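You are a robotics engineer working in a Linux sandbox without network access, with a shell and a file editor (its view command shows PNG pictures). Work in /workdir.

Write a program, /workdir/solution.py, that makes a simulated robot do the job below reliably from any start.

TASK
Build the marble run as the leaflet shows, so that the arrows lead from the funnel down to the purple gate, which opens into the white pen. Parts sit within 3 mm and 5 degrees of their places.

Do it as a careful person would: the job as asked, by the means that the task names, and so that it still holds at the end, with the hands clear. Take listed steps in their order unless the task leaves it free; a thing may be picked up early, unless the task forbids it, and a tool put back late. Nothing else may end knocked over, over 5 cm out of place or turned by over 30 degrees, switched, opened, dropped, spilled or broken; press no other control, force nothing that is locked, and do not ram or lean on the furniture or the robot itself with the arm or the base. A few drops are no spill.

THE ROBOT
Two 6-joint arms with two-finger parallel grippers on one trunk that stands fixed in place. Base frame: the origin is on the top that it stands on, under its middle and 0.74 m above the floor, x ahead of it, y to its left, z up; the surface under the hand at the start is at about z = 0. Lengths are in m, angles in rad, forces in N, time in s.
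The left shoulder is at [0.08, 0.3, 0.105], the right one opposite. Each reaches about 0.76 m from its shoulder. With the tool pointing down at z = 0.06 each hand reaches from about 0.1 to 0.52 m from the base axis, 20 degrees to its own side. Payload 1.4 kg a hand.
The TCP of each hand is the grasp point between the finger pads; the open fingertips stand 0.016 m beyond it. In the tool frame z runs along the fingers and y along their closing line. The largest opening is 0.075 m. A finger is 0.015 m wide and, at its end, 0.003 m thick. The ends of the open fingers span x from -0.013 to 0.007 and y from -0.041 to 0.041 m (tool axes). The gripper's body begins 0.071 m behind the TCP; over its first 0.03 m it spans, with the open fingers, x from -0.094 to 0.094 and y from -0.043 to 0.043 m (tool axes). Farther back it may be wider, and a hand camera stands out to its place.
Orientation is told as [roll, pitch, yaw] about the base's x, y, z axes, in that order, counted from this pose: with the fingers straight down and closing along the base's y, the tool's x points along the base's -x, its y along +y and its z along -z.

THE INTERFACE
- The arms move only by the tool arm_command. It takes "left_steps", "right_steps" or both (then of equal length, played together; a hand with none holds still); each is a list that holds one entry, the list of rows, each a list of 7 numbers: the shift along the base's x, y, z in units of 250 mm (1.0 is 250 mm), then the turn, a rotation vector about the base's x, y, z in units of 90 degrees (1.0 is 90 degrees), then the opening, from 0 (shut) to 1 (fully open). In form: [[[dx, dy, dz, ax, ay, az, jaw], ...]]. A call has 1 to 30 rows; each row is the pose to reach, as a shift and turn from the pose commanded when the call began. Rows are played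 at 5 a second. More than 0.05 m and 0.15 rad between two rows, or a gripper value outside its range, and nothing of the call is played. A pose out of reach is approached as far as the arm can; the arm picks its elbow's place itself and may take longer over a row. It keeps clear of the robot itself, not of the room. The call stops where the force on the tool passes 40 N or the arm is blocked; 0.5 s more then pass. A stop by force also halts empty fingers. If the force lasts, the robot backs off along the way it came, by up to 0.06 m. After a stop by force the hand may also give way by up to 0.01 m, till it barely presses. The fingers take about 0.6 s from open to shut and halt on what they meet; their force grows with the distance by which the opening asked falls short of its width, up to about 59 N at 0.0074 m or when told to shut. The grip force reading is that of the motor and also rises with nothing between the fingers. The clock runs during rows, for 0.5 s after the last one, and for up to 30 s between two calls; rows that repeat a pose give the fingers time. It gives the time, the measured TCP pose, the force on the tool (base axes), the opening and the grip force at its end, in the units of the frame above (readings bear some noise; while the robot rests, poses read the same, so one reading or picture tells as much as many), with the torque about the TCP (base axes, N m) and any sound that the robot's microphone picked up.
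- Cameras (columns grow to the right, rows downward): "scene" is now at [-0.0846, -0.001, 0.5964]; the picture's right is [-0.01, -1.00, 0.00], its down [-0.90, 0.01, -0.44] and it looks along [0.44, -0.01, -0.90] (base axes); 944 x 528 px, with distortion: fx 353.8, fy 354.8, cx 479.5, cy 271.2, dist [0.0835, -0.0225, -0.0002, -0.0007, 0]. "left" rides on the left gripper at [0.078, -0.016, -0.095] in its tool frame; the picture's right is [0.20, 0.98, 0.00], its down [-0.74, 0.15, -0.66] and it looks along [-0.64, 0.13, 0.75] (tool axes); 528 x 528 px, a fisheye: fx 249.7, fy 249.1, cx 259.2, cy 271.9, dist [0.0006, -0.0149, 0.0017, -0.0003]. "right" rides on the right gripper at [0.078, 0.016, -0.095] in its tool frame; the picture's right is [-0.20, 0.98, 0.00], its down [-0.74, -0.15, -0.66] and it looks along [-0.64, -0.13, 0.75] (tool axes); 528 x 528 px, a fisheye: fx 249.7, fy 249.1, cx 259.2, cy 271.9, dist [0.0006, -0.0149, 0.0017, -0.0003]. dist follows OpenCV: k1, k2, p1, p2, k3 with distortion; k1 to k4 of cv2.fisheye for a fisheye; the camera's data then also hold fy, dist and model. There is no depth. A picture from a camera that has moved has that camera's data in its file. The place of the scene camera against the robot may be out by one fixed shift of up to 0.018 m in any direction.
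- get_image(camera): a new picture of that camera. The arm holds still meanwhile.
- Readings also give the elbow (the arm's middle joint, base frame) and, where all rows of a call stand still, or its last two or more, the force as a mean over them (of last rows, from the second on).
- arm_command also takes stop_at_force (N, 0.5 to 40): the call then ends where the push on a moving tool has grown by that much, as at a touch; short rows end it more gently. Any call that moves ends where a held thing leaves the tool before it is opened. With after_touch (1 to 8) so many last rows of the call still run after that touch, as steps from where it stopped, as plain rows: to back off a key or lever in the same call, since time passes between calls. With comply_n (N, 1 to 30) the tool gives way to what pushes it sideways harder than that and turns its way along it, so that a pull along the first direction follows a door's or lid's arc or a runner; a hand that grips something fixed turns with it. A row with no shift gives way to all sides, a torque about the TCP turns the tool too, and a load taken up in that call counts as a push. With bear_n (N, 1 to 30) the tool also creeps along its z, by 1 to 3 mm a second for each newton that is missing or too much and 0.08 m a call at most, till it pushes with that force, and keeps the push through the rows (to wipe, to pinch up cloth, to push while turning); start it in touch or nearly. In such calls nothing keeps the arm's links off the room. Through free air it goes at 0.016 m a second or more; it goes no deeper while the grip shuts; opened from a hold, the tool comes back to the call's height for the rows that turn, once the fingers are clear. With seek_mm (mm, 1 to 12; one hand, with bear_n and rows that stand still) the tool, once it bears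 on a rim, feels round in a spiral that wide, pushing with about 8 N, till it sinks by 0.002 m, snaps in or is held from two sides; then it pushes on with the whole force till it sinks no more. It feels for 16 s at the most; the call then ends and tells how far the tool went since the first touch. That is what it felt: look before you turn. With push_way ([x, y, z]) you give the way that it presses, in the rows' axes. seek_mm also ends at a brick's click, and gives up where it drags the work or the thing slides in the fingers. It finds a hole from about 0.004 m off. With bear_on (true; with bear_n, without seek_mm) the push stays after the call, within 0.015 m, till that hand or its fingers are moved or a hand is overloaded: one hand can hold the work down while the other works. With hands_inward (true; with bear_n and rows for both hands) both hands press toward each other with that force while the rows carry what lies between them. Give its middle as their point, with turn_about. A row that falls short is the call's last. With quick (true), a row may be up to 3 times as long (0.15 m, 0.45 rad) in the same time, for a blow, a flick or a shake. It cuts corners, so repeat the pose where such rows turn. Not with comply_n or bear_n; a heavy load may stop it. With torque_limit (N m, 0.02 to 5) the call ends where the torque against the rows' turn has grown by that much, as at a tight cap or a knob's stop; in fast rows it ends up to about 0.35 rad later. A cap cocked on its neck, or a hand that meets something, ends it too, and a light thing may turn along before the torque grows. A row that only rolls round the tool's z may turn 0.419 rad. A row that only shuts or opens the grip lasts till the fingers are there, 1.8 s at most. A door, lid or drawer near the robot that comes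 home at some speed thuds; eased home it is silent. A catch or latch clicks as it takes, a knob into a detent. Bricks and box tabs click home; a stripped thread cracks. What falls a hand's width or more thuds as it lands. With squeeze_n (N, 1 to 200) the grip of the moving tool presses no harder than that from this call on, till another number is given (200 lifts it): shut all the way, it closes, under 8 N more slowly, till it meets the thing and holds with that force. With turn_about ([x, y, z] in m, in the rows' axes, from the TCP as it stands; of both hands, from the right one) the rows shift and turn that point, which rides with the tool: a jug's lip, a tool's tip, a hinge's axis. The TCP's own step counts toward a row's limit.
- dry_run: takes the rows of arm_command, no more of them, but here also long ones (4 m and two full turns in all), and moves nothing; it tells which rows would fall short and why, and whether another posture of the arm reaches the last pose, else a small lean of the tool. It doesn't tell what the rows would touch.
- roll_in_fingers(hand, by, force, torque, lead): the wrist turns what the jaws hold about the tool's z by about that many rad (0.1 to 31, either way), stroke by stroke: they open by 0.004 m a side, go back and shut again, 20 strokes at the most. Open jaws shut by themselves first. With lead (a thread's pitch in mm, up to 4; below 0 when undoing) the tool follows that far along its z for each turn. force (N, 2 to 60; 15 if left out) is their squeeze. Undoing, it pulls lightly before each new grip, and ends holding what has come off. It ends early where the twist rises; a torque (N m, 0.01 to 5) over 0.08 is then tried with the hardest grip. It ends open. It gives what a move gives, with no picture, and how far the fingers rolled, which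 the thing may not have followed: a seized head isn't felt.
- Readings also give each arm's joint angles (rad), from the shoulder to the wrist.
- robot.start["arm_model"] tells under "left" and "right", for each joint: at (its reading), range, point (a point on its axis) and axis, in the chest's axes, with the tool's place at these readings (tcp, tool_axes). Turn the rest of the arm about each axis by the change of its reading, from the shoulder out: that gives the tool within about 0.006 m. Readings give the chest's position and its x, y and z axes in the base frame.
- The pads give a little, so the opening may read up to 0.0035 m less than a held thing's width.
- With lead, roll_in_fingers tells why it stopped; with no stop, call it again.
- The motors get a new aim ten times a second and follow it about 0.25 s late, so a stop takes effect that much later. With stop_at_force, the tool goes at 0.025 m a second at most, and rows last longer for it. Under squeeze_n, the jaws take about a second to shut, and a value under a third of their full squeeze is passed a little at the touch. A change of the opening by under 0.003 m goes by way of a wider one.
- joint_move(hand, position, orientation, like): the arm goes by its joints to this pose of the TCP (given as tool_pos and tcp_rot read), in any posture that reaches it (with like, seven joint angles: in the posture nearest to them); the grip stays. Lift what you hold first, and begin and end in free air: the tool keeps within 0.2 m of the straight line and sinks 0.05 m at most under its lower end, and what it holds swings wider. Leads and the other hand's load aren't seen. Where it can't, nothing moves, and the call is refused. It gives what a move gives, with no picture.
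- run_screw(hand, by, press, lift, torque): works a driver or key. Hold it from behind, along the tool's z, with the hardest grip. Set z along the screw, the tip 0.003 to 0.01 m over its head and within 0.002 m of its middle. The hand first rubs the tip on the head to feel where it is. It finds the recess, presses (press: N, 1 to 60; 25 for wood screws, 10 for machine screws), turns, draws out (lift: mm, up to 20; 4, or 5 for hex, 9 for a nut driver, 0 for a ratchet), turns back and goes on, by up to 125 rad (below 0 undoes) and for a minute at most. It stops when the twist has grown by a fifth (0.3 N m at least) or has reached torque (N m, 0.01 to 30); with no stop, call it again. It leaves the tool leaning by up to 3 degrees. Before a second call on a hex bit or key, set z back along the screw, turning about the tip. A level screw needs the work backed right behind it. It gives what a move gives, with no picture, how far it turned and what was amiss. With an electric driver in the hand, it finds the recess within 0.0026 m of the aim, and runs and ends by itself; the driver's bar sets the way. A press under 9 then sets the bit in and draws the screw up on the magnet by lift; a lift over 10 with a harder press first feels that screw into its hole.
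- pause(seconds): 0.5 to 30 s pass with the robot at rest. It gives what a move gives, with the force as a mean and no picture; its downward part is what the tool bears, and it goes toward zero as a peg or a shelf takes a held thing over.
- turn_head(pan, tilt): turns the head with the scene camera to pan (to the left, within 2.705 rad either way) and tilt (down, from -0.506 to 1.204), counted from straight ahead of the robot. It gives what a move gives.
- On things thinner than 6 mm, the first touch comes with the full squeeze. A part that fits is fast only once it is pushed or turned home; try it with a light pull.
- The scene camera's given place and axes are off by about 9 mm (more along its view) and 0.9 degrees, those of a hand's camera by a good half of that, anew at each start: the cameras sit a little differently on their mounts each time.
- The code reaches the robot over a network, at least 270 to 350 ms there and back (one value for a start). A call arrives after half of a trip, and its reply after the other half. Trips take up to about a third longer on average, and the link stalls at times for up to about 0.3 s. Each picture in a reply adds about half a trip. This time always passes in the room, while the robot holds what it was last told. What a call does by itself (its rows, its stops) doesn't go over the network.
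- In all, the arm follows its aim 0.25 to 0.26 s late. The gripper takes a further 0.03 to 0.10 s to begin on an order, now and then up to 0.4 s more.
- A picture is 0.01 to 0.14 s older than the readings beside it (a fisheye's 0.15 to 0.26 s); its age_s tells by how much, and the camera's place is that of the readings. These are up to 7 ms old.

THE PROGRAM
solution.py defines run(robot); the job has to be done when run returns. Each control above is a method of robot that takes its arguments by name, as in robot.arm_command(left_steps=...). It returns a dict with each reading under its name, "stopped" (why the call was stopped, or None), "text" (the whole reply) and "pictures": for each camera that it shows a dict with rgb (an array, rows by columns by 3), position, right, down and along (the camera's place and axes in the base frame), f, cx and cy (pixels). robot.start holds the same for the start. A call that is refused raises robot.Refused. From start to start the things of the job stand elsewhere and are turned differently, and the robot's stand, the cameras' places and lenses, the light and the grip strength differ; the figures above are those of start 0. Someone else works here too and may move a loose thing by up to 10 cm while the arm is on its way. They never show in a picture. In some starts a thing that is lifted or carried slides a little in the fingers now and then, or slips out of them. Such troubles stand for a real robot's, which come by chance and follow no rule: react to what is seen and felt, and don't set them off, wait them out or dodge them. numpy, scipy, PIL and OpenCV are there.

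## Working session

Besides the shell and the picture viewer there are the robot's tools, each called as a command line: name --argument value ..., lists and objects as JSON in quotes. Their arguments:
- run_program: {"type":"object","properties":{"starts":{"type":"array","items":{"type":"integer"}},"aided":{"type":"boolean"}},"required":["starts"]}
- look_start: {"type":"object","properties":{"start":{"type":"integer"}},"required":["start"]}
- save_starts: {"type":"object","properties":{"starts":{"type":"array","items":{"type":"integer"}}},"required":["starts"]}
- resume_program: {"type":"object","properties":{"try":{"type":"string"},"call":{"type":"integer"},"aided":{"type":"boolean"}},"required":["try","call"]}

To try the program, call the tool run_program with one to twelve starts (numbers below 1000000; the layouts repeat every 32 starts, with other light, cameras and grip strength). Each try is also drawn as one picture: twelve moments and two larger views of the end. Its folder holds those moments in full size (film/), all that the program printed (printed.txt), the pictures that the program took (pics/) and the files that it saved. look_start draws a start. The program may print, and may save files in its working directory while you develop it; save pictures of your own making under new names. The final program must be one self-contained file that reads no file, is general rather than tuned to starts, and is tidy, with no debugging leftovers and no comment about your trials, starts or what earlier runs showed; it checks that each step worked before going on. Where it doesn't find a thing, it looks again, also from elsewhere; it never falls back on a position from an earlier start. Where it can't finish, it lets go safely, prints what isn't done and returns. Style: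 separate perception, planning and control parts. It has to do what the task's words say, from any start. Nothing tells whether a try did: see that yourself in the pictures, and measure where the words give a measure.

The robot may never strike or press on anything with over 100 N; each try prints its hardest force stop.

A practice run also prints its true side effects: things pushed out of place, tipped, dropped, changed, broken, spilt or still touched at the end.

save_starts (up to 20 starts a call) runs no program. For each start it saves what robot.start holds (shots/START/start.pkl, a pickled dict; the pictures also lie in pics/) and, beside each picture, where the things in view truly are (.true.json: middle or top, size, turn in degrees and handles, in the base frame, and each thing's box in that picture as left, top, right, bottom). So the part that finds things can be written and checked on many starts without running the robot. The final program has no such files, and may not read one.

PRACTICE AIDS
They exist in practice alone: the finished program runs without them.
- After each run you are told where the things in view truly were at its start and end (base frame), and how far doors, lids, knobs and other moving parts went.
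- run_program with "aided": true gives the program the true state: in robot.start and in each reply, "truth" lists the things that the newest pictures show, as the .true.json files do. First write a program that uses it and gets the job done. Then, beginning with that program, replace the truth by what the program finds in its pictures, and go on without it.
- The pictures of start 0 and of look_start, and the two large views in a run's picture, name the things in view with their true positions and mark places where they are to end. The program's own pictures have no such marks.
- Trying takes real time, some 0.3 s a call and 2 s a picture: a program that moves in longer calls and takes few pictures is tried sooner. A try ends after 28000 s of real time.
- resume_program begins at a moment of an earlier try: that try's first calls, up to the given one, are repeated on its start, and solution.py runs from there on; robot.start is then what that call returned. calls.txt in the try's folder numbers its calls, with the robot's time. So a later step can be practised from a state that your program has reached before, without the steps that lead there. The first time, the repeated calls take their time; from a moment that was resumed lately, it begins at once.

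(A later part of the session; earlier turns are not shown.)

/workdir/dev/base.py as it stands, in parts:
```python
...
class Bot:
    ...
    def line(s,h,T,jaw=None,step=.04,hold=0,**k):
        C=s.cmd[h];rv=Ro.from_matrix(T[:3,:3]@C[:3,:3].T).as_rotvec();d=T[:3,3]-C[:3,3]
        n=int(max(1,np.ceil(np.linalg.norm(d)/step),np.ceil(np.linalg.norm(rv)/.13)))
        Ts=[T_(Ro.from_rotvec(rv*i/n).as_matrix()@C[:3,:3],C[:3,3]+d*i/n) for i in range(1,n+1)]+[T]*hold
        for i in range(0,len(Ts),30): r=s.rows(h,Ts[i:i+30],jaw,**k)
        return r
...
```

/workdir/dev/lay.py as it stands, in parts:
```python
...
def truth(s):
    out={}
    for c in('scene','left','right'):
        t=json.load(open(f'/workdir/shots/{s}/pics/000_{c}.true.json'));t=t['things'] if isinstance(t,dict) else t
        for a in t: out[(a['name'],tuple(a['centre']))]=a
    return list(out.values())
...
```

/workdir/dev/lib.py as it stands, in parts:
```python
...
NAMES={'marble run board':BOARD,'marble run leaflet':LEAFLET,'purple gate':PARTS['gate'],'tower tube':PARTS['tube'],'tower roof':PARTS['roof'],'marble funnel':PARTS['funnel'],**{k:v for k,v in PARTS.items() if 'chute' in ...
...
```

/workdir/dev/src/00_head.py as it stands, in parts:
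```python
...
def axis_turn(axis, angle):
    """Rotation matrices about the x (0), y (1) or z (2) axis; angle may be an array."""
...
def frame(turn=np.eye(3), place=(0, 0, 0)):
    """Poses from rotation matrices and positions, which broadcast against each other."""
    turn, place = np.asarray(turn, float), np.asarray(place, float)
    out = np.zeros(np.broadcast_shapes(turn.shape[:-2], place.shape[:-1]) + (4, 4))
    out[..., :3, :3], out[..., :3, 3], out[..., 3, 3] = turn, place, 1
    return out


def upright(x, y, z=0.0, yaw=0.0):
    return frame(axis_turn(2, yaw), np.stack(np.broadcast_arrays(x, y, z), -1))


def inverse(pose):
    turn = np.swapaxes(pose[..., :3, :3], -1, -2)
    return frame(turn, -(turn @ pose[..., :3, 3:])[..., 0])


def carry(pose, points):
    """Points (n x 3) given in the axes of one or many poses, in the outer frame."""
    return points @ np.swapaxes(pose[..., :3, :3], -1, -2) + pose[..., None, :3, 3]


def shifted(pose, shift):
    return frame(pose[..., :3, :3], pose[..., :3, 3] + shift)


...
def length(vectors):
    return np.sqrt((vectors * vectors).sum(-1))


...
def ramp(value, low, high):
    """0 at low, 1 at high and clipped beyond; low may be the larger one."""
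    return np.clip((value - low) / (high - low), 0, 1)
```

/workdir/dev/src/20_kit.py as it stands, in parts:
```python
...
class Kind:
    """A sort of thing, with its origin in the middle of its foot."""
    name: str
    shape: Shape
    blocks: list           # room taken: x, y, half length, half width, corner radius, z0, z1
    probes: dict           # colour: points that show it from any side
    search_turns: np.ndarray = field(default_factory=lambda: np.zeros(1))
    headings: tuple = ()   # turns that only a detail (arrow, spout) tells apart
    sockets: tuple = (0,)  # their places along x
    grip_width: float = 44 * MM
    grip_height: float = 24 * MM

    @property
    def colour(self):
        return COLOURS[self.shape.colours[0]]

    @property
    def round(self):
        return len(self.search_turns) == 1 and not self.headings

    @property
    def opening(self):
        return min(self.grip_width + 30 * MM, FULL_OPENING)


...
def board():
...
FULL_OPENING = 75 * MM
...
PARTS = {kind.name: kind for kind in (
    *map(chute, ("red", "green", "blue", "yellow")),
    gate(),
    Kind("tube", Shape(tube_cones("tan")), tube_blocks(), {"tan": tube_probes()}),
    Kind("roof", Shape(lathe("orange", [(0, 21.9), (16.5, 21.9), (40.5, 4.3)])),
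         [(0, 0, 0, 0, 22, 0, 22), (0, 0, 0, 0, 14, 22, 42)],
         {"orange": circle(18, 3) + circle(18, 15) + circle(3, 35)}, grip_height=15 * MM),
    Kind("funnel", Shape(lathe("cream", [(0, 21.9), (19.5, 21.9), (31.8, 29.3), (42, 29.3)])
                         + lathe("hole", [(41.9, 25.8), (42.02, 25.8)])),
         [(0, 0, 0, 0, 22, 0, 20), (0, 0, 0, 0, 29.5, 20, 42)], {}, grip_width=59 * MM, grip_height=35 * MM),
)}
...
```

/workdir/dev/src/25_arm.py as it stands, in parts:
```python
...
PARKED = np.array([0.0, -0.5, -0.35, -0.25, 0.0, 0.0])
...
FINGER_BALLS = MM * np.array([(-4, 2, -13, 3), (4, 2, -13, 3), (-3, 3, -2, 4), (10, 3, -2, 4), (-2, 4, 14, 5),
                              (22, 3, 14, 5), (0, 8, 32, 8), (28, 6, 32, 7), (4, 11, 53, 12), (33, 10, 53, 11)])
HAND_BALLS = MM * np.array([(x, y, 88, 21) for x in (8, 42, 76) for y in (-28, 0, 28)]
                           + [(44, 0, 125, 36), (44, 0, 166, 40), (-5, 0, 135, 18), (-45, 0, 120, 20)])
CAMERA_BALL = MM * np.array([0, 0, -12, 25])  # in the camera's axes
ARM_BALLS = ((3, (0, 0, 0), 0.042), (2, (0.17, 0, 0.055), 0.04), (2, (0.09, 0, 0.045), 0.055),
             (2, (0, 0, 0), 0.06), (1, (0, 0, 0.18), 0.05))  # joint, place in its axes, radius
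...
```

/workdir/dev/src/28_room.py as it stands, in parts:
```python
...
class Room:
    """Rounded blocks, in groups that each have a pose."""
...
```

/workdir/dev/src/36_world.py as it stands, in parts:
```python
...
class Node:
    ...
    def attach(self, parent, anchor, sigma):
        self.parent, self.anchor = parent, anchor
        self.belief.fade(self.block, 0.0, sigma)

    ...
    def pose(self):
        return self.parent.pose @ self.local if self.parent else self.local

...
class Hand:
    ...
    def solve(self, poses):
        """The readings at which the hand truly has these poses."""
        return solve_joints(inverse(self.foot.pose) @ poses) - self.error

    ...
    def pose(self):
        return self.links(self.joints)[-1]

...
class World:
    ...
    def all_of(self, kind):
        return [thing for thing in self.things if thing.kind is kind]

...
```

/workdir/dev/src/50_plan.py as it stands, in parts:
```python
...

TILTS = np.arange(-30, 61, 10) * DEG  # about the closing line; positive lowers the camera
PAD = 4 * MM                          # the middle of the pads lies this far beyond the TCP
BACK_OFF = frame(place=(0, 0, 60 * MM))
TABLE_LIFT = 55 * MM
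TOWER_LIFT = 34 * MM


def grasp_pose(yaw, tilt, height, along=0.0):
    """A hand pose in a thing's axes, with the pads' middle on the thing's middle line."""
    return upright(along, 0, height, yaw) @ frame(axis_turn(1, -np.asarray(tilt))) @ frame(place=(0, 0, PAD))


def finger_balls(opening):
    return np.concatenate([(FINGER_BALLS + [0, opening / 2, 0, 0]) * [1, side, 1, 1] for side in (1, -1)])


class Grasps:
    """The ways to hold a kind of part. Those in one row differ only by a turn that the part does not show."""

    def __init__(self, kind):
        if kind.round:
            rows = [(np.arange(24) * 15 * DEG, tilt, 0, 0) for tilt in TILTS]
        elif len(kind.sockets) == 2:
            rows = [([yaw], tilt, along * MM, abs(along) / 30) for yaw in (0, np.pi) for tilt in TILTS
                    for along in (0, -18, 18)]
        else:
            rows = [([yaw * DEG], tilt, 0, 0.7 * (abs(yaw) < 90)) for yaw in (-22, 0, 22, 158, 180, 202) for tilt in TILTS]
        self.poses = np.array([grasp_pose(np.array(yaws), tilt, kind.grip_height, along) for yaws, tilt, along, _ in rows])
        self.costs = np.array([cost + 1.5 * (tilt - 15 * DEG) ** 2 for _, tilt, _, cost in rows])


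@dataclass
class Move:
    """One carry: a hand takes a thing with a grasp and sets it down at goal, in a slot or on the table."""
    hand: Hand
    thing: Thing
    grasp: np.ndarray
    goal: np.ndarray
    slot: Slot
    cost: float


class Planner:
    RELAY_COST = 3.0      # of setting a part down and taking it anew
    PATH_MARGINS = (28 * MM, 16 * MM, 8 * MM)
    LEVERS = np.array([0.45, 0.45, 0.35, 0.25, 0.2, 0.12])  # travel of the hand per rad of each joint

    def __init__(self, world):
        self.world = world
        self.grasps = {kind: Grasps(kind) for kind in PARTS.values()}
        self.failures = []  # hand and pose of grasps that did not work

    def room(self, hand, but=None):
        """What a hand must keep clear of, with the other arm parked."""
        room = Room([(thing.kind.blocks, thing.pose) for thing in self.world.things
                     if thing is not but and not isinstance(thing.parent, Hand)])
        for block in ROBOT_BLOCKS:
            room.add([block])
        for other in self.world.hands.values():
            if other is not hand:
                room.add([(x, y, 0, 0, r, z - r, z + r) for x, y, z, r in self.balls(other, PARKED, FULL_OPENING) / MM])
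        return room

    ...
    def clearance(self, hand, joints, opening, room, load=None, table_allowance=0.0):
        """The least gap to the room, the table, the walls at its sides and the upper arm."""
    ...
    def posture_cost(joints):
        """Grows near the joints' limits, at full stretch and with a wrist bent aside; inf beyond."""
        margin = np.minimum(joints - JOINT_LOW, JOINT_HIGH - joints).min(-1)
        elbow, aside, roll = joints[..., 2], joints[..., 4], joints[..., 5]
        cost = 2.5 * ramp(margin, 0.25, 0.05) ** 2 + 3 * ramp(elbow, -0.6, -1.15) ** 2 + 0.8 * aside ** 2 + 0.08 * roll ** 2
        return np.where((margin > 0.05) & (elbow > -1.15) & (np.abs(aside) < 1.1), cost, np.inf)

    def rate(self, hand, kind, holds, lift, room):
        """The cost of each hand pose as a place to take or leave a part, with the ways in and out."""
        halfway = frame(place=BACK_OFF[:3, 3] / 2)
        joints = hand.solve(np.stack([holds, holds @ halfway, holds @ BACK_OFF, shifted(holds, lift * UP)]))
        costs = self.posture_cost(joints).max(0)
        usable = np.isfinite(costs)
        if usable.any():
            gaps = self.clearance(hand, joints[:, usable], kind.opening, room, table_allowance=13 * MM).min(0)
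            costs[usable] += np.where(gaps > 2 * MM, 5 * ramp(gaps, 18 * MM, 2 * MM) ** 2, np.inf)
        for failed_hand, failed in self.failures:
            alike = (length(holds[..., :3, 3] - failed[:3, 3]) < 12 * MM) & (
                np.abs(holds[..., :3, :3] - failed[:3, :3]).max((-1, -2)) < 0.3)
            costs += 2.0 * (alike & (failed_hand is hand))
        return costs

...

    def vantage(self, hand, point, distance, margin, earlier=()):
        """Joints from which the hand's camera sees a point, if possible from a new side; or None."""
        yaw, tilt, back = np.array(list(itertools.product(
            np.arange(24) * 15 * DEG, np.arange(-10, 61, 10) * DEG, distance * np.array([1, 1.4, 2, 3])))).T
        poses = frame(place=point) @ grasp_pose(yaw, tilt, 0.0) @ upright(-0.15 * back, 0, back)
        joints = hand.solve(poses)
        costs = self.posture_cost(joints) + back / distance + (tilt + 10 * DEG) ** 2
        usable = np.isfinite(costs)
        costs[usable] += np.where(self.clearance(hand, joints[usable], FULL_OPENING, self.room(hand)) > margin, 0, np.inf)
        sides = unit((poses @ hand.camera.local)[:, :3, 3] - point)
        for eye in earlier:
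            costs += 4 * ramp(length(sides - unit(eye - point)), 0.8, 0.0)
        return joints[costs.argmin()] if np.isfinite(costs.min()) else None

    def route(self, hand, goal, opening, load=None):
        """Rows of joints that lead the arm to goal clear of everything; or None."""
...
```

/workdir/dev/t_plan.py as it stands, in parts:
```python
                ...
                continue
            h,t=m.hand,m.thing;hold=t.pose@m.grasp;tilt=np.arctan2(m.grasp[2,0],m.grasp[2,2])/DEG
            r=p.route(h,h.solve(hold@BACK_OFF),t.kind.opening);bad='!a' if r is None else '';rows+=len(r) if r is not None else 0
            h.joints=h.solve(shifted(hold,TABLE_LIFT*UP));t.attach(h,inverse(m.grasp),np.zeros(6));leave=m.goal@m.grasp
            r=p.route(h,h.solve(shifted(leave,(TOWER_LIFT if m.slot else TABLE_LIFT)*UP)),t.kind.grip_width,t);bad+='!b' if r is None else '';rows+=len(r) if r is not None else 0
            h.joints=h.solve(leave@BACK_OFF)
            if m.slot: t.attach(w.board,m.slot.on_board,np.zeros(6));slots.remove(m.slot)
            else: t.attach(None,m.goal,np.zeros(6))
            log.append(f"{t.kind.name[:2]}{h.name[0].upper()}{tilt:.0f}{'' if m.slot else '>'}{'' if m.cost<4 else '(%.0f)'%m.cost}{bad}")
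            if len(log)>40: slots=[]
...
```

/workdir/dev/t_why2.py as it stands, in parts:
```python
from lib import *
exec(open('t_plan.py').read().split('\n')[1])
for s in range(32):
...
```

View /workdir/runs/008_start1/pics/007_scene.png

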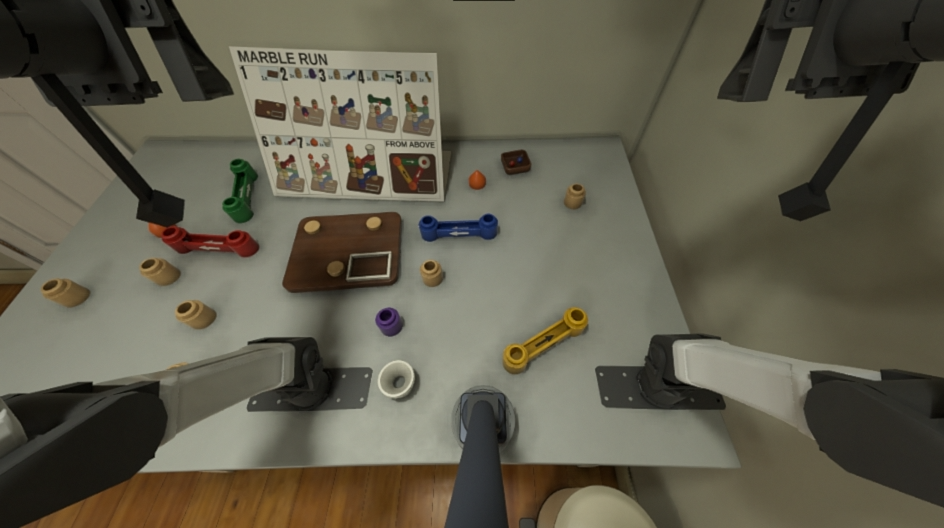

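```bash
cd /workdir/dev; python3 - <<'E'
s=open('src/50_plan.py').read()
a=s.index('TILTS = ');b=s.index('class Planner:')
s=s[:a]+'''TILTS = np.arange(-30, 61, 10) * DEG  # about the closing line; positive lowers the camera
PAD = 4 * MM                          # the middle of the pads lies this far beyond the TCP
AROUND = np.arange(24) * 15 * DEG


def grasp_pose(yaw, tilt, height, along=0.0):
    """A hand pose in a thing's axes, with the pads' middle on the thing's middle line."""
    return upright(along, 0, height, yaw) @ frame(axis_turn(1, -np.asarray(tilt))) @ frame(place=(0, 0, PAD))


def finger_balls(opening):
    return np.concatenate([(FINGER_BALLS + [0, opening / 2, 0, 0]) * [1, side, 1, 1] for side in (1, -1)])


@dataclass(frozen=True)
class Way:
    """How a hand comes to a part and leaves it."""
    spare: float        # opening beyond the part's width
    back: float         # straight run along the hand's axis
    table_lift: float   # straight rise of the part over the table
    tower_lift: float   # and over its slot
    cost: float

    def opening(self, width):
        return min(width + self.spare, FULL_OPENING)

    def entry(self, hold):
        return hold @ frame(place=(0, 0, self.back))

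    def lift(self, on_tower):
        return (self.tower_lift if on_tower else self.table_lift) * UP


WAYS = (Way(30 * MM, 60 * MM, 55 * MM, 34 * MM, 0.0), Way(30 * MM, 28 * MM, 15 * MM, 19 * MM, 1.5),
        Way(14 * MM, 28 * MM, 15 * MM, 19 * MM, 3.0))


@dataclass
class Grasps:
    """Ways to hold a kind of part. Those in one row differ only by a turn that the part does not show."""
    poses: np.ndarray
    costs: np.ndarray
    width: float

    @classmethod
    def of_rows(cls, rows, height, width):
        """rows: yaws, tilt, place along the part, cost."""
        return cls(np.array([grasp_pose(np.array(yaws), tilt, height, along) for yaws, tilt, along, _ in rows]),
                   np.array([cost + 1.5 * (tilt - 15 * DEG) ** 2 for _, tilt, _, cost in rows]), width)

    @classmethod
    def firm(cls, kind):
        """Grasps that are good for pressing the part home; they keep off the gate's spout and window."""
        if kind.round:
            rows = [(AROUND, tilt, 0, 0) for tilt in TILTS]
        elif len(kind.sockets) == 2:
            rows = [([yaw], tilt, along * MM, abs(along) / 30) for yaw in (0, np.pi) for tilt in TILTS
                    for along in (0, -18, 18)]
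        else:
            rows = [([(yaw + aside) * DEG], tilt, 0, 0.7 * (yaw == 0) + (aside / 45) ** 2)
                    for yaw in (0, 180) for aside in (-40, -20, 0, 20, 40) for tilt in TILTS]
        return cls.of_rows(rows, kind.grip_height, kind.grip_width)

    @classmethod
    def makeshift(cls, kind):
        """Grasps from any side at the top of a tube, good only for bringing the part nearer."""
        yaws = [AROUND] if kind.round else AROUND[:, None]
        rows = [(yaw, tilt, along, 3.0) for along in kind.sockets for yaw in yaws for tilt in TILTS]
        grasps = cls.of_rows(rows, kind.top_grip_height, kind.top_grip_width)
        balls = np.r_[HAND_BALLS, [NOMINAL_CAMERA_BALL]]
        return grasps[Room([(kind.blocks, np.eye(4))]).gaps(carry(grasps.poses, balls[:, :3]), balls[:, 3]).min((1, 2)) > 5 * MM]

    def __getitem__(self, rows):
        return Grasps(self.poses[rows], self.costs[rows], self.width)


@dataclass
class Move:
    """One carry: a hand takes a thing with a grasp and sets it down at goal, in a slot or on the table."""
    hand: Hand
    thing: Thing
    grasp: np.ndarray
    width: float
    goal: np.ndarray
    slot: Slot
    cost: float


'''+s[b:]
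s=s.replace("self.grasps = {kind: Grasps(kind) for kind in PARTS.values()}","self.grasps = {kind: (Grasps.firm(kind), Grasps.makeshift(kind)) for kind in PARTS.values()}")
s=s.replace('''    def room(self, hand, but=None):''','''    def room(self, hand, *but):''').replace("if thing is not but and not","if thing not in but and not")
a=s.index('    def rate(');b=s.index('    def vantage(')
s=s[:a]+'''    def _rate_way(self, hand, holds, width, way, on_tower, room):
        entries = way.entry(holds)
        joints = hand.solve(np.stack([holds, (holds + entries) / 2, entries, shifted(holds, way.lift(on_tower))]))
        costs = self.posture_cost(joints).max(0) + way.cost
        usable = np.isfinite(costs)
        if usable.any():
            gaps = self.clearance(hand, joints[:, usable], way.opening(width), room, table_allowance=13 * MM).min(0)
            costs[usable] += np.where(gaps > 2 * MM, 5 * ramp(gaps, 18 * MM, 2 * MM) ** 2, np.inf)
        return costs

    def rate(self, hand, holds, width, on_tower, room):
        """The cost of each hand pose as a place to take or leave a part, and the best of the WAYS there."""
        costs, ways = np.full(holds.shape[:-2], np.inf), np.zeros(holds.shape[:-2], int)
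        least = self.posture_cost(hand.solve(holds))
        for index, way in enumerate(WAYS):
            worth = least + way.cost < costs
            if worth.any():
                trial = self._rate_way(hand, holds[worth], width, way, on_tower, room)
                ways[worth] = np.where(trial < costs[worth], index, ways[worth])
                costs[worth] = np.minimum(trial, costs[worth])
        for failed_hand, failed in self.failures:
            alike = (length(holds[..., :3, 3] - failed[:3, 3]) < 12 * MM) & (
                np.abs(holds[..., :3, :3] - failed[:3, :3]).max((-1, -2)) < 0.3)
            costs += 2.0 * (alike & (failed_hand is hand))
        return costs, ways

    def best_hold(self, hand, thing, holds, width, on_tower):
        """Of some hand poses at a part, the best with its way, or None; the first is preferred."""
        costs, ways = self.rate(hand, holds, width, on_tower, self.room(hand, thing))
        best = (costs + 0.4 * (np.arange(len(costs)) > 0)).argmin()
        return (holds[best], WAYS[ways[best]]) if np.isfinite(costs[best]) else None

    def _station(self, grasps, pose, on_tower, rooms):
        """For each hand and row of grasps, the least cost at a pose of the part, and its column."""
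        costs = np.array([self.rate(hand, pose @ grasps.poses, grasps.width, on_tower, room)[0]
                          for hand, room in rooms.items()])
        return costs.min(-1) + grasps.costs / 2, costs.argmin(-1)

    def _free_spots(self, thing):
        """Poses on the table, clear of everything else, where a part may be set down in passing."""
        kind, (right, left) = thing.kind, self.world.table_y
        room = self.room(self.world.hands["left"], thing)
        turns = [0] if kind.round else np.arange(12) * 30 * DEG
        x, y, turn = np.array(list(itertools.product(
            np.arange(0.12, 0.5, 0.04), np.arange(max(right + 0.12, -0.6), min(left - 0.12, 0.6), 0.04), turns))).T
        spots = upright(x, y, 0, turn)
        gaps = room.gaps(carry(spots, kind.shape.points[::len(kind.shape.points) // 40])).min(1)
        costs = 2 * ramp(gaps, 45 * MM, 15 * MM)
        order = np.argsort(costs + 2.5 * np.abs(y) + np.random.default_rng(0).uniform(0, 1, len(spots)))
        order = order[gaps[order] > 15 * MM][:60 if kind.round else 200]
        return spots[order], costs[order]

    def _cheapest(self, thing, grasps, rooms, goals, slot, further):
        """The best carry with these grasps to one of the goals, given the costs that follow at each."""
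        take, take_columns = self._station(grasps, thing.pose, False, rooms)
        rows = np.argsort(take.min(0))[:40]
        grasps, take, take_columns = grasps[rows], take[:, rows], take_columns[:, rows]
        leave, leave_columns = map(np.array, zip(*(self._station(grasps, goal, slot is not None, rooms) for goal in goals)))
        total = take + leave + further[:, None, None]
        goal, side, row = np.unravel_index(total.argmin(), total.shape)
        grasp = grasps.poses[row, take_columns[side, row]]
        end = goals[goal] @ grasps.poses[row, leave_columns[goal, side, row]] @ inverse(grasp)
        return Move(list(rooms)[side], thing, grasp, grasps.width, end, slot, total.min())

    def _direct(self, thing, slot):
        rooms = {hand: self.room(hand, thing) for hand in self.world.hands.values()}
        goals = [self.world.board.pose @ slot.on_board]
        return self._cheapest(thing, self.grasps[thing.kind][0], rooms, goals, slot, np.zeros(1))

    def _relayed(self, thing, slot):
        """The best carry to a spot from which the part gets to the slot in one or two more; any spot if no slot."""
        rooms = {hand: self.room(hand, thing) for hand in self.world.hands.values()}
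        firm, makeshift = self.grasps[thing.kind]
        spots, spot_costs = self._free_spots(thing)
        further = spot_costs + self.RELAY_COST
        if slot:
            at_slot = self._station(firm, self.world.board.pose @ slot.on_board, True, rooms)[0]
            at_spots = np.array([self._station(firm, spot, False, rooms)[0] for spot in spots])
            at_once = further + (at_spots + at_slot).min((1, 2))
            onward = np.minimum(at_slot, (at_spots + at_once[:, None, None]).min(0))
            further = further + (at_spots + onward).min((1, 2))
        best = np.argsort(further)[:40]
        move = self._cheapest(thing, firm, rooms, spots[best], None, further[best])
        if move.cost > further.min() + 4:
            move = min(move, self._cheapest(thing, makeshift, rooms, spots[best], None, further[best]), key=by_cost)
        return move

    def _clearing(self, thing):
        """A carry that takes away a loose neighbour, if the part can be grasped without its neighbours."""
        loose = [other for other in self.world.things if other.kind in self.grasps and other.parent is None]
        options = []
        for hand, grasps in itertools.product(self.world.hands.values(), self.grasps[thing.kind]):
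            holds = (thing.pose @ grasps.poses).reshape(-1, 4, 4)
            costs = self.rate(hand, holds, grasps.width, False, self.room(hand, *loose))[0]
            options.append((costs.min(), hand, holds[costs.argmin()]))
        cost, hand, hold = min(options, key=lambda option: option[0])
        if np.isfinite(cost):
            balls = self.balls(hand, hand.solve(hold), FULL_OPENING)
            gaps = {other: Room([(other.kind.blocks, other.pose)]).gaps(balls[:, :3], balls[:, 3]).min()
                    for other in loose if other is not thing}
            return [self._relayed(other, None) for other in gaps if gaps[other] < 10 * MM]
        return []

    def next_move(self, slots):
        """The best carry toward filling one of the slots, or None."""
        pairs = [(thing, slot) for slot in slots for thing in self.world.all_of(slot.kind) if thing.parent is None]
        moves = [self._direct(*pair) for pair in pairs]
        if min(map(by_cost, moves), default=0) > self.RELAY_COST + 2.5:
            moves += [self._relayed(*pair) for pair in pairs]
        if np.isinf(min(map(by_cost, moves), default=0)):
            moves += [move for thing in dict(pairs) for move in self._clearing(thing)]
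        return min((move for move in moves if np.isfinite(move.cost)), key=by_cost, default=None)

'''+s[b:]
s=s.replace('''class Planner:''','''def by_cost(move):
    return move.cost


class Planner:''')
s=s.replace("np.arange(24) * 15 * DEG, np.arange(-10, 61, 10)","AROUND, np.arange(-10, 61, 10)")
open('src/50_plan.py','w').write(s)
s=open('src/25_arm.py').read()
s=s.replace("CAMERA_BALL = MM * np.array([0, 0, -12, 25])  # in the camera's axes","CAMERA_BALL = MM * np.array([0, 0, -12, 25])  # in the camera's axes\nNOMINAL_CAMERA_BALL = MM * np.array([-86, 0, 104, 40])  # in the hand's, wide enough for either side")
open('src/25_arm.py','w').write(s)
s=open('src/20_kit.py').read()
s=s.replace('''    grip_height: float = 24 * MM
''','''    grip_height: float = 24 * MM
    top_grip_width: float = 44 * MM
    top_grip_height: float = 40 * MM
''').replace('''
    @property
    def opening(self):
        return min(self.grip_width + 30 * MM, FULL_OPENING)
''','')
s=s.replace("grip_height=15 * MM),","grip_height=15 * MM, top_grip_height=19 * MM),").replace("{}, grip_width=59 * MM, grip_height=35 * MM),","{},\n         grip_width=59 * MM, grip_height=35 * MM, top_grip_width=59 * MM, top_grip_height=43 * MM),")
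open('src/20_kit.py','w').write(s)
s=open('t_plan.py').read()
a=s.index("            h,t=m.hand");b=s.index("            if m.slot: t.attach")
s=s[:a]+'''            h,t=m.hand,m.thing;hold=t.pose@m.grasp;tilt=np.arctan2(m.grasp[2,0],m.grasp[2,2])/DEG
            _,way=p.best_hold(h,t,hold[None],m.width,False);leave=m.goal@m.grasp;_,way2=p.best_hold(h,t,leave[None],m.width,m.slot is not None)
            r=p.route(h,h.solve(way.entry(hold)),way.opening(m.width));bad='!a' if r is None else '';rows+=len(r) if r is not None else 0
            h.joints=h.solve(shifted(hold,way.lift(False)));t.attach(h,inverse(m.grasp),np.zeros(6))
            r=p.route(h,h.solve(shifted(leave,way2.lift(m.slot is not None))),m.width,t);bad+='!b' if r is None else '';rows+=len(r) if r is not None else 0
            h.joints=h.solve(way2.entry(leave));bad+='' if way is way2 is WAYS[0] else 'w%d%d'%(WAYS.index(way),WAYS.index(way2));bad+='T' if abs(m.grasp[2,3]-PAD*m.grasp[2,2]-t.kind.grip_height)>.001 else ''
'''+s[b:]
s=s.replace('''            log.append(f"{t.kind''','''            if p.route(h,PARKED,way2.opening(m.width)) is None: bad+='!c'
            log.append(f"{t.kind''')
open('t_plan.py','w').write(s)
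E
cat > all_plan.sh <<'E'
(python3 t_plan.py $(seq 0 2 31) > /tmp/p1.txt &  python3 t_plan.py $(seq 1 2 31) > /tmp/p2.txt; wait); cat /tmp/p1.txt /tmp/p2.txt | sort -n
E
bash all_plan.sh
```

```text
0 tuR20 tuL20 gaL10(5)w01 tuL20 blR-20 tuL20 grL40w10 tuR30 yeR10> yeR40 tuL40 reL30 roL40 fuR50 roR0> roL40 541 17
1 gaL0 tuL10 tuL10 tuL20 blL10 tuL20 grL30(6)w01 tuL30 yeL20w10 tuR10> tuL30 reL10>(6)T reL30 roL40 roL40 fuL40w10 538 24
2 tuL0 tuL0 gaR0 tuR20 blR10 tuL20 grL20w01 tuR30 yeR10> yeL40 reL30w01 tuL50>(12)T tuL30 fuR40 roL40 roR40 519 18
3 tuR0 tuR0 gaR10 tuR10 blR-10 tuR20 grL10> grR20 tuL30 yeR20 tuR40 reR20>(5) reL40 fuR40 roR40 roL10>(4) roR40 587 23
4 gaL0 tuL10 tuL10 tuL10 blL10 tuL30 grL10(5)w11 tuL30 yeL-10>(5) yeL30 tuR20> tuL30 reL10>(6)T reL30 fuL40 roL40 roL40 583 29
5 gaR0 tuR0 tuR0 tuL20 blR10 tuL20 grL30w01 tuL30 yeL40 tuR30 reL40 roR40 roL40 fuR50 437 9
6 gaR0 tuR10 tuR20 tuR20 blR20 tuR20 grL30>(7)T grR30 yeR30 tuR30 tuL40 reL40 fuR40 roR40 roR40 487 12
7 gaR10 tuR10 tuL20 tuL20 blR20 tuR20 grL40 tuR30 yeR30 tuL30 reL40 fuR40 roR40 roL40 457 7
8 tuL10 tuR10 gaR0(5) tuL20 blR20 tuL20 grR30 yeR30 tuL40 reL10>(5) reL40 tuR30>(13)w20T tuL30 fuR40 roL40 roL40 534 31
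9 tuL0 tuL0 gaL30(5)w10 tuL10 blR10> blL20 tuL20 grL30 tuL30 yeL-10(5)w01 tuR30 reL30 roL40 roL40 fuR20>(4) fuL50 560 13
10 tuL10 tuL10 gaR30 tuL10 blL30 tuL20 grL-20 tuR40 yeL30w10 reL30 tuL-30(5)w01 roL40 fuR50 roR40 482 7
11 tuR10 tuR10 gaR-20>(9)w10T gaR0 tuR20 blR10 tuR30 grL30>(6) grR10w01 tuR20 yeR10>(7)T yeR30 tuR50(5) reL10> reR30 fuR40 roR40 roR40 582 27
12 tuR0 tuR10 gaR0 tuL20 blR10 tuR20 grL-10 tuL30 yeR30w01 tuR40 reL10> reR30 fuR40 roL40 roR40 484 12
13 tuL10 gaR30 tuR20 tuL20 blL40 tuL20 grL10>(7)T grL30 tuR30 yeR0> yeR40 tuL30 reL30 roL40 roR40 fuR50 522 17
14 tuR0 tuR20 gaR-20>(6) gaR10 tuR20 blR10 tuL20 grL40 tuL30 yeR20> yeL30 tuR30 reL40w01 fuR40 roR40 roL40 491 17
15 gaL10 tuL0 tuL10 tuL20 blR40 grL30 tuL20 tuR40 yeL30w10 tuR10> tuL30 reL10>(8) reR40(5)w01 roL40 fuR50 roR10> roL40 554 31
16 tuR0 tuR10 gaR0 tuR10 blR10 tuR30 grL10> grR20 tuL40 yeR40>(9)T yeL40 tuL40 reL10>(6) reR40w01 fuR40 roR40 roL40 582 22
17 gaR0 tuR10 tuR10 tuR20 blR10 tuR20 grL-10>(6) grL40 tuR30 yeR10>(6)T yeR20 tuR40 reR40 fuR40 roR40 roL40w01 503 15
18 gaR20 tuL10 tuL10 tuL20 blL40 tuL20 grL20>(8)T grL30 tuL30 yeR40 tuL30 reL30 roL40 fuL50 roR40 483 14
19 tuR10 tuR20 gaR40>(8)T gaR10 tuR20 blR10 tuR30 grL10>(4) grR40 yeR20 tuR-30 tuL40w01 reR40(5)w11 fuR40 roR40 roR40 515 19
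20 gaL0 tuL0 tuL10 tuL20 blR30> blL10 tuL20 grL10>(4) grR40 tuL30w01 yeL-20(5)w01 tuL40 reL10>(9)T reL40w01 roR40w01 fuL50(5)w01 roL40(5)!a!bw10 555 28
21 tuL10 tuL10 gaR10 tuR20 blR10 tuL20 grL0w01 tuR20 yeR10> yeL30 tuL40 reL20w01 fuR40 roL40 roR40 491 12
22 gaR0 tuR0 tuL20 tuR20 blR0> blR10 tuR20 grL20> grR20 tuR30 yeR10> yeL30 tuR40 reL40 roL40 roR40 fuR50 547 15
23 tuR0 tuR10 gaR0(5) tuR20 blR10 tuR30 grL20> grR20 tuR20 FAIL:yellow chute on C-A in storey 4 tuL10> tuR30 reL10> reR40 fuR40 roR40 roR40 481 28
24 tuL10 tuL10 gaR20 tuL20 blR-10> blL20 tuR20 grL30> grR20 yeR30(4)w01 FAIL:tube on B in storey 4 reL30 FAIL:tube on A in storey 5 fuR40 roR40 roL40 437 17
25 tuR0 tuR10 gaR-10 tuR20 blR10 tuR20 grL40 tuR30 yeR20 tuR30 reL0>(7) reR40w01 fuR40 roR40 roL40w01 511 9
26 gaR-10 tuR10 tuR10 tuR20 blR10 tuR30 grL20>(7) grR-20w01 yeR20 tuL10> tuR30 reL10> reR40 tuR50(7)w10 fuR40 roR40 roL0> roR40 554 34
27 tuR0 tuR10 gaR-20>(7) gaR10 tuR20 blR10>(6)T blR10 tuL30 grR40 tuR30 yeR40>(7)w10 yeL40 reR30 tuR40w10 fuR50 roR40 roL0> roR40 550 24
28 tuL10 tuL20 gaL30 tuL20 blR10> blL20 tuL30 grL-20(4)w01 tuL30 yeR10> yeL30 tuR10> tuL30 reL0> reL30 fuR50 roR40 roL0> roL40 574 34
29 gaR10 tuR0 tuR10 tuR10 blR10 tuR20 grR40 tuL30 yeR10> yeL30 tuL40 reL40 roR40 fuR50 roL40(5)w01 466 9
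30 gaR10 tuR10 tuL10 tuL20 blR10 tuL20 grL30 tuR30 yeR30 reL30 tuL40 fuR40 roL40 roR40 428 7
31 gaR10 tuL10 tuR20 tuL20 blR-10w01 tuL20 grL40 tuR30 yeR30(5)w10 tuR50(5) reL-10>(4) reL30 fuR40 roL40 roL40 510 10
```

```bash
cd /workdir/dev; df -h /workdir | tail -1; cat lay.py | head -12; python3 - <<'E'
from lib import *
for t in truth(0):
    if t['name'] not in NAMES or 'gate' in t['name']: print(t)
import pickle
L=pickle.load(open('/workdir/runs/008_start1/log.pkl','rb'))
print(L[1]['r']['text'][:900])
E
cat ../runs/008_start1/pics/007_scene.json; head -8 ../runs/008_start1/calls.txt | cut -c1-200
```

```text
/dev/vda        252G  1.9G   80G   3% /
import json,numpy as np
def truth(s):
    out={}
    for c in('scene','left','right'):
        t=json.load(open(f'/workdir/shots/{s}/pics/000_{c}.true.json'));t=t['things'] if isinstance(t,dict) else t
        for a in t: out[(a['name'],tuple(a['centre']))]=a
    return list(out.values())
if __name__=='__main__':
  from collections import Counter
  print(Counter(a['name'] for s in range(32) for a in truth(s)))
  for a in truth(5):
    if 'dish' in a['name'] or 'leaflet' in a['name']: print(a)
{'name': 'purple gate', 'centre': [0.108, -0.06, 0.025], 'size': [0.051, 0.044, 0.049], 'yaw': 97.0, 'tilt': 0, 'foot_top_z': [0.0, 0.049]}
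{'name': 'marble', 'centre': [0.629, -0.33, 0.012], 'size': [0.014, 0.014, 0.014], 'yaw': -90.0, 'tilt': 0, 'foot_top_z': [0.005, 0.019], 'box': [267, 341, 276, 350]}
time: 3.3
left_tool_pos: [0.2655, 0.2989, 0.4076]
left_tcp_rot: [-0.014, -1.082, 0.012]
left_force: [-0.9, -0.9, -2.2]
left_ft_torque: [-0.02, 0.03, 0.0]
left_grip_width: 0.0747
left_grasp_force: 0.1
left_joint angles: [0.003, -0.496, 0.0, 1.23, 1.326, 1.569, 0.007]
left_elbow: [-0.0435, 0.3018, 0.3373]
right_tool_pos: [0.3978, -0.2951, 0.1225]
right_tcp_rot: [0.009, 0.016, -0.003]
right_force: [0.2, 0.9, -0.6]
right_ft_torque: [0.0, -0.01, 0.0]
right_grip_width: 0.075
right_grasp_force: 0.0
right_joint angles: [0.009, 0.447, 0.0, 1.288, 1.422, 1.562, 0.012]
right_elbow: [0.1941, -0.2952, 0.3412]
left joints allow a turn about the tool's z of: [2.269, -2.269]
chest position: [0.0001, -0.0, 0.1051]
chest axes: [[1.0, 0.0, 0.0], [0.0, 1.0, 0.0], [0.0, 0.0, 1.0]]
head pan, tilt: [0.269, 1.042]
{"position": [-0.0735, -0.0001, 0.606], "right": [-0.0011, -1.0, 0.0], "down": [-0.8407, 0.0009, -0.5415], "along": [0.5415, -0.0006, -0.8407], "f": 334.1, "cx": 479.5, "cy": 271.2, "fy": 335.0, "dist": [0.0835, -0.0225, -0.0002, -0.0007, 0], "model": "radial", "age_s": 0.021}1 0.9 s joint_move
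2 3.3 s arm_command
3 4.4 s joint_move
4 6.8 s arm_command
5 8.4 s turn_head
6 8.7 s get_image
7 9.2 s get_image
8 9.6 s get_image
```

```bash
cd /workdir/dev; python3 - <<'E'
from lib import *
n=0
for s in range(32):
    d=[t for t in truth(s) if 'dish' in t['name']];m=[t for t in truth(s) if t['name']=='marble']
    if d and n<6: n+=1;print(s,d[0]['centre'],d[0]['size'],d[0]['yaw'],d[0]['foot_top_z'],len(m))
im=cv2.imread('/workdir/runs/008_start1/pics/007_scene.png')[135:200,460:560];a=cv2.resize(im,None,fx=6,fy=6,interpolation=cv2.INTER_CUBIC)
b=cv2.imread('/workdir/start0/pics/000_right.png')[::-1,::-1][120:250,170:330];b=cv2.resize(b,None,fx=3,fy=3,interpolation=cv2.INTER_CUBIC)
cv2.imwrite('/workdir/v/a.png',np.hstack([a,b]))
E
```

```text
24 [0.635, -0.39, 0.011] [0.07, 0.07, 0.022] -78.0 [0.0, 0.022] 1
```

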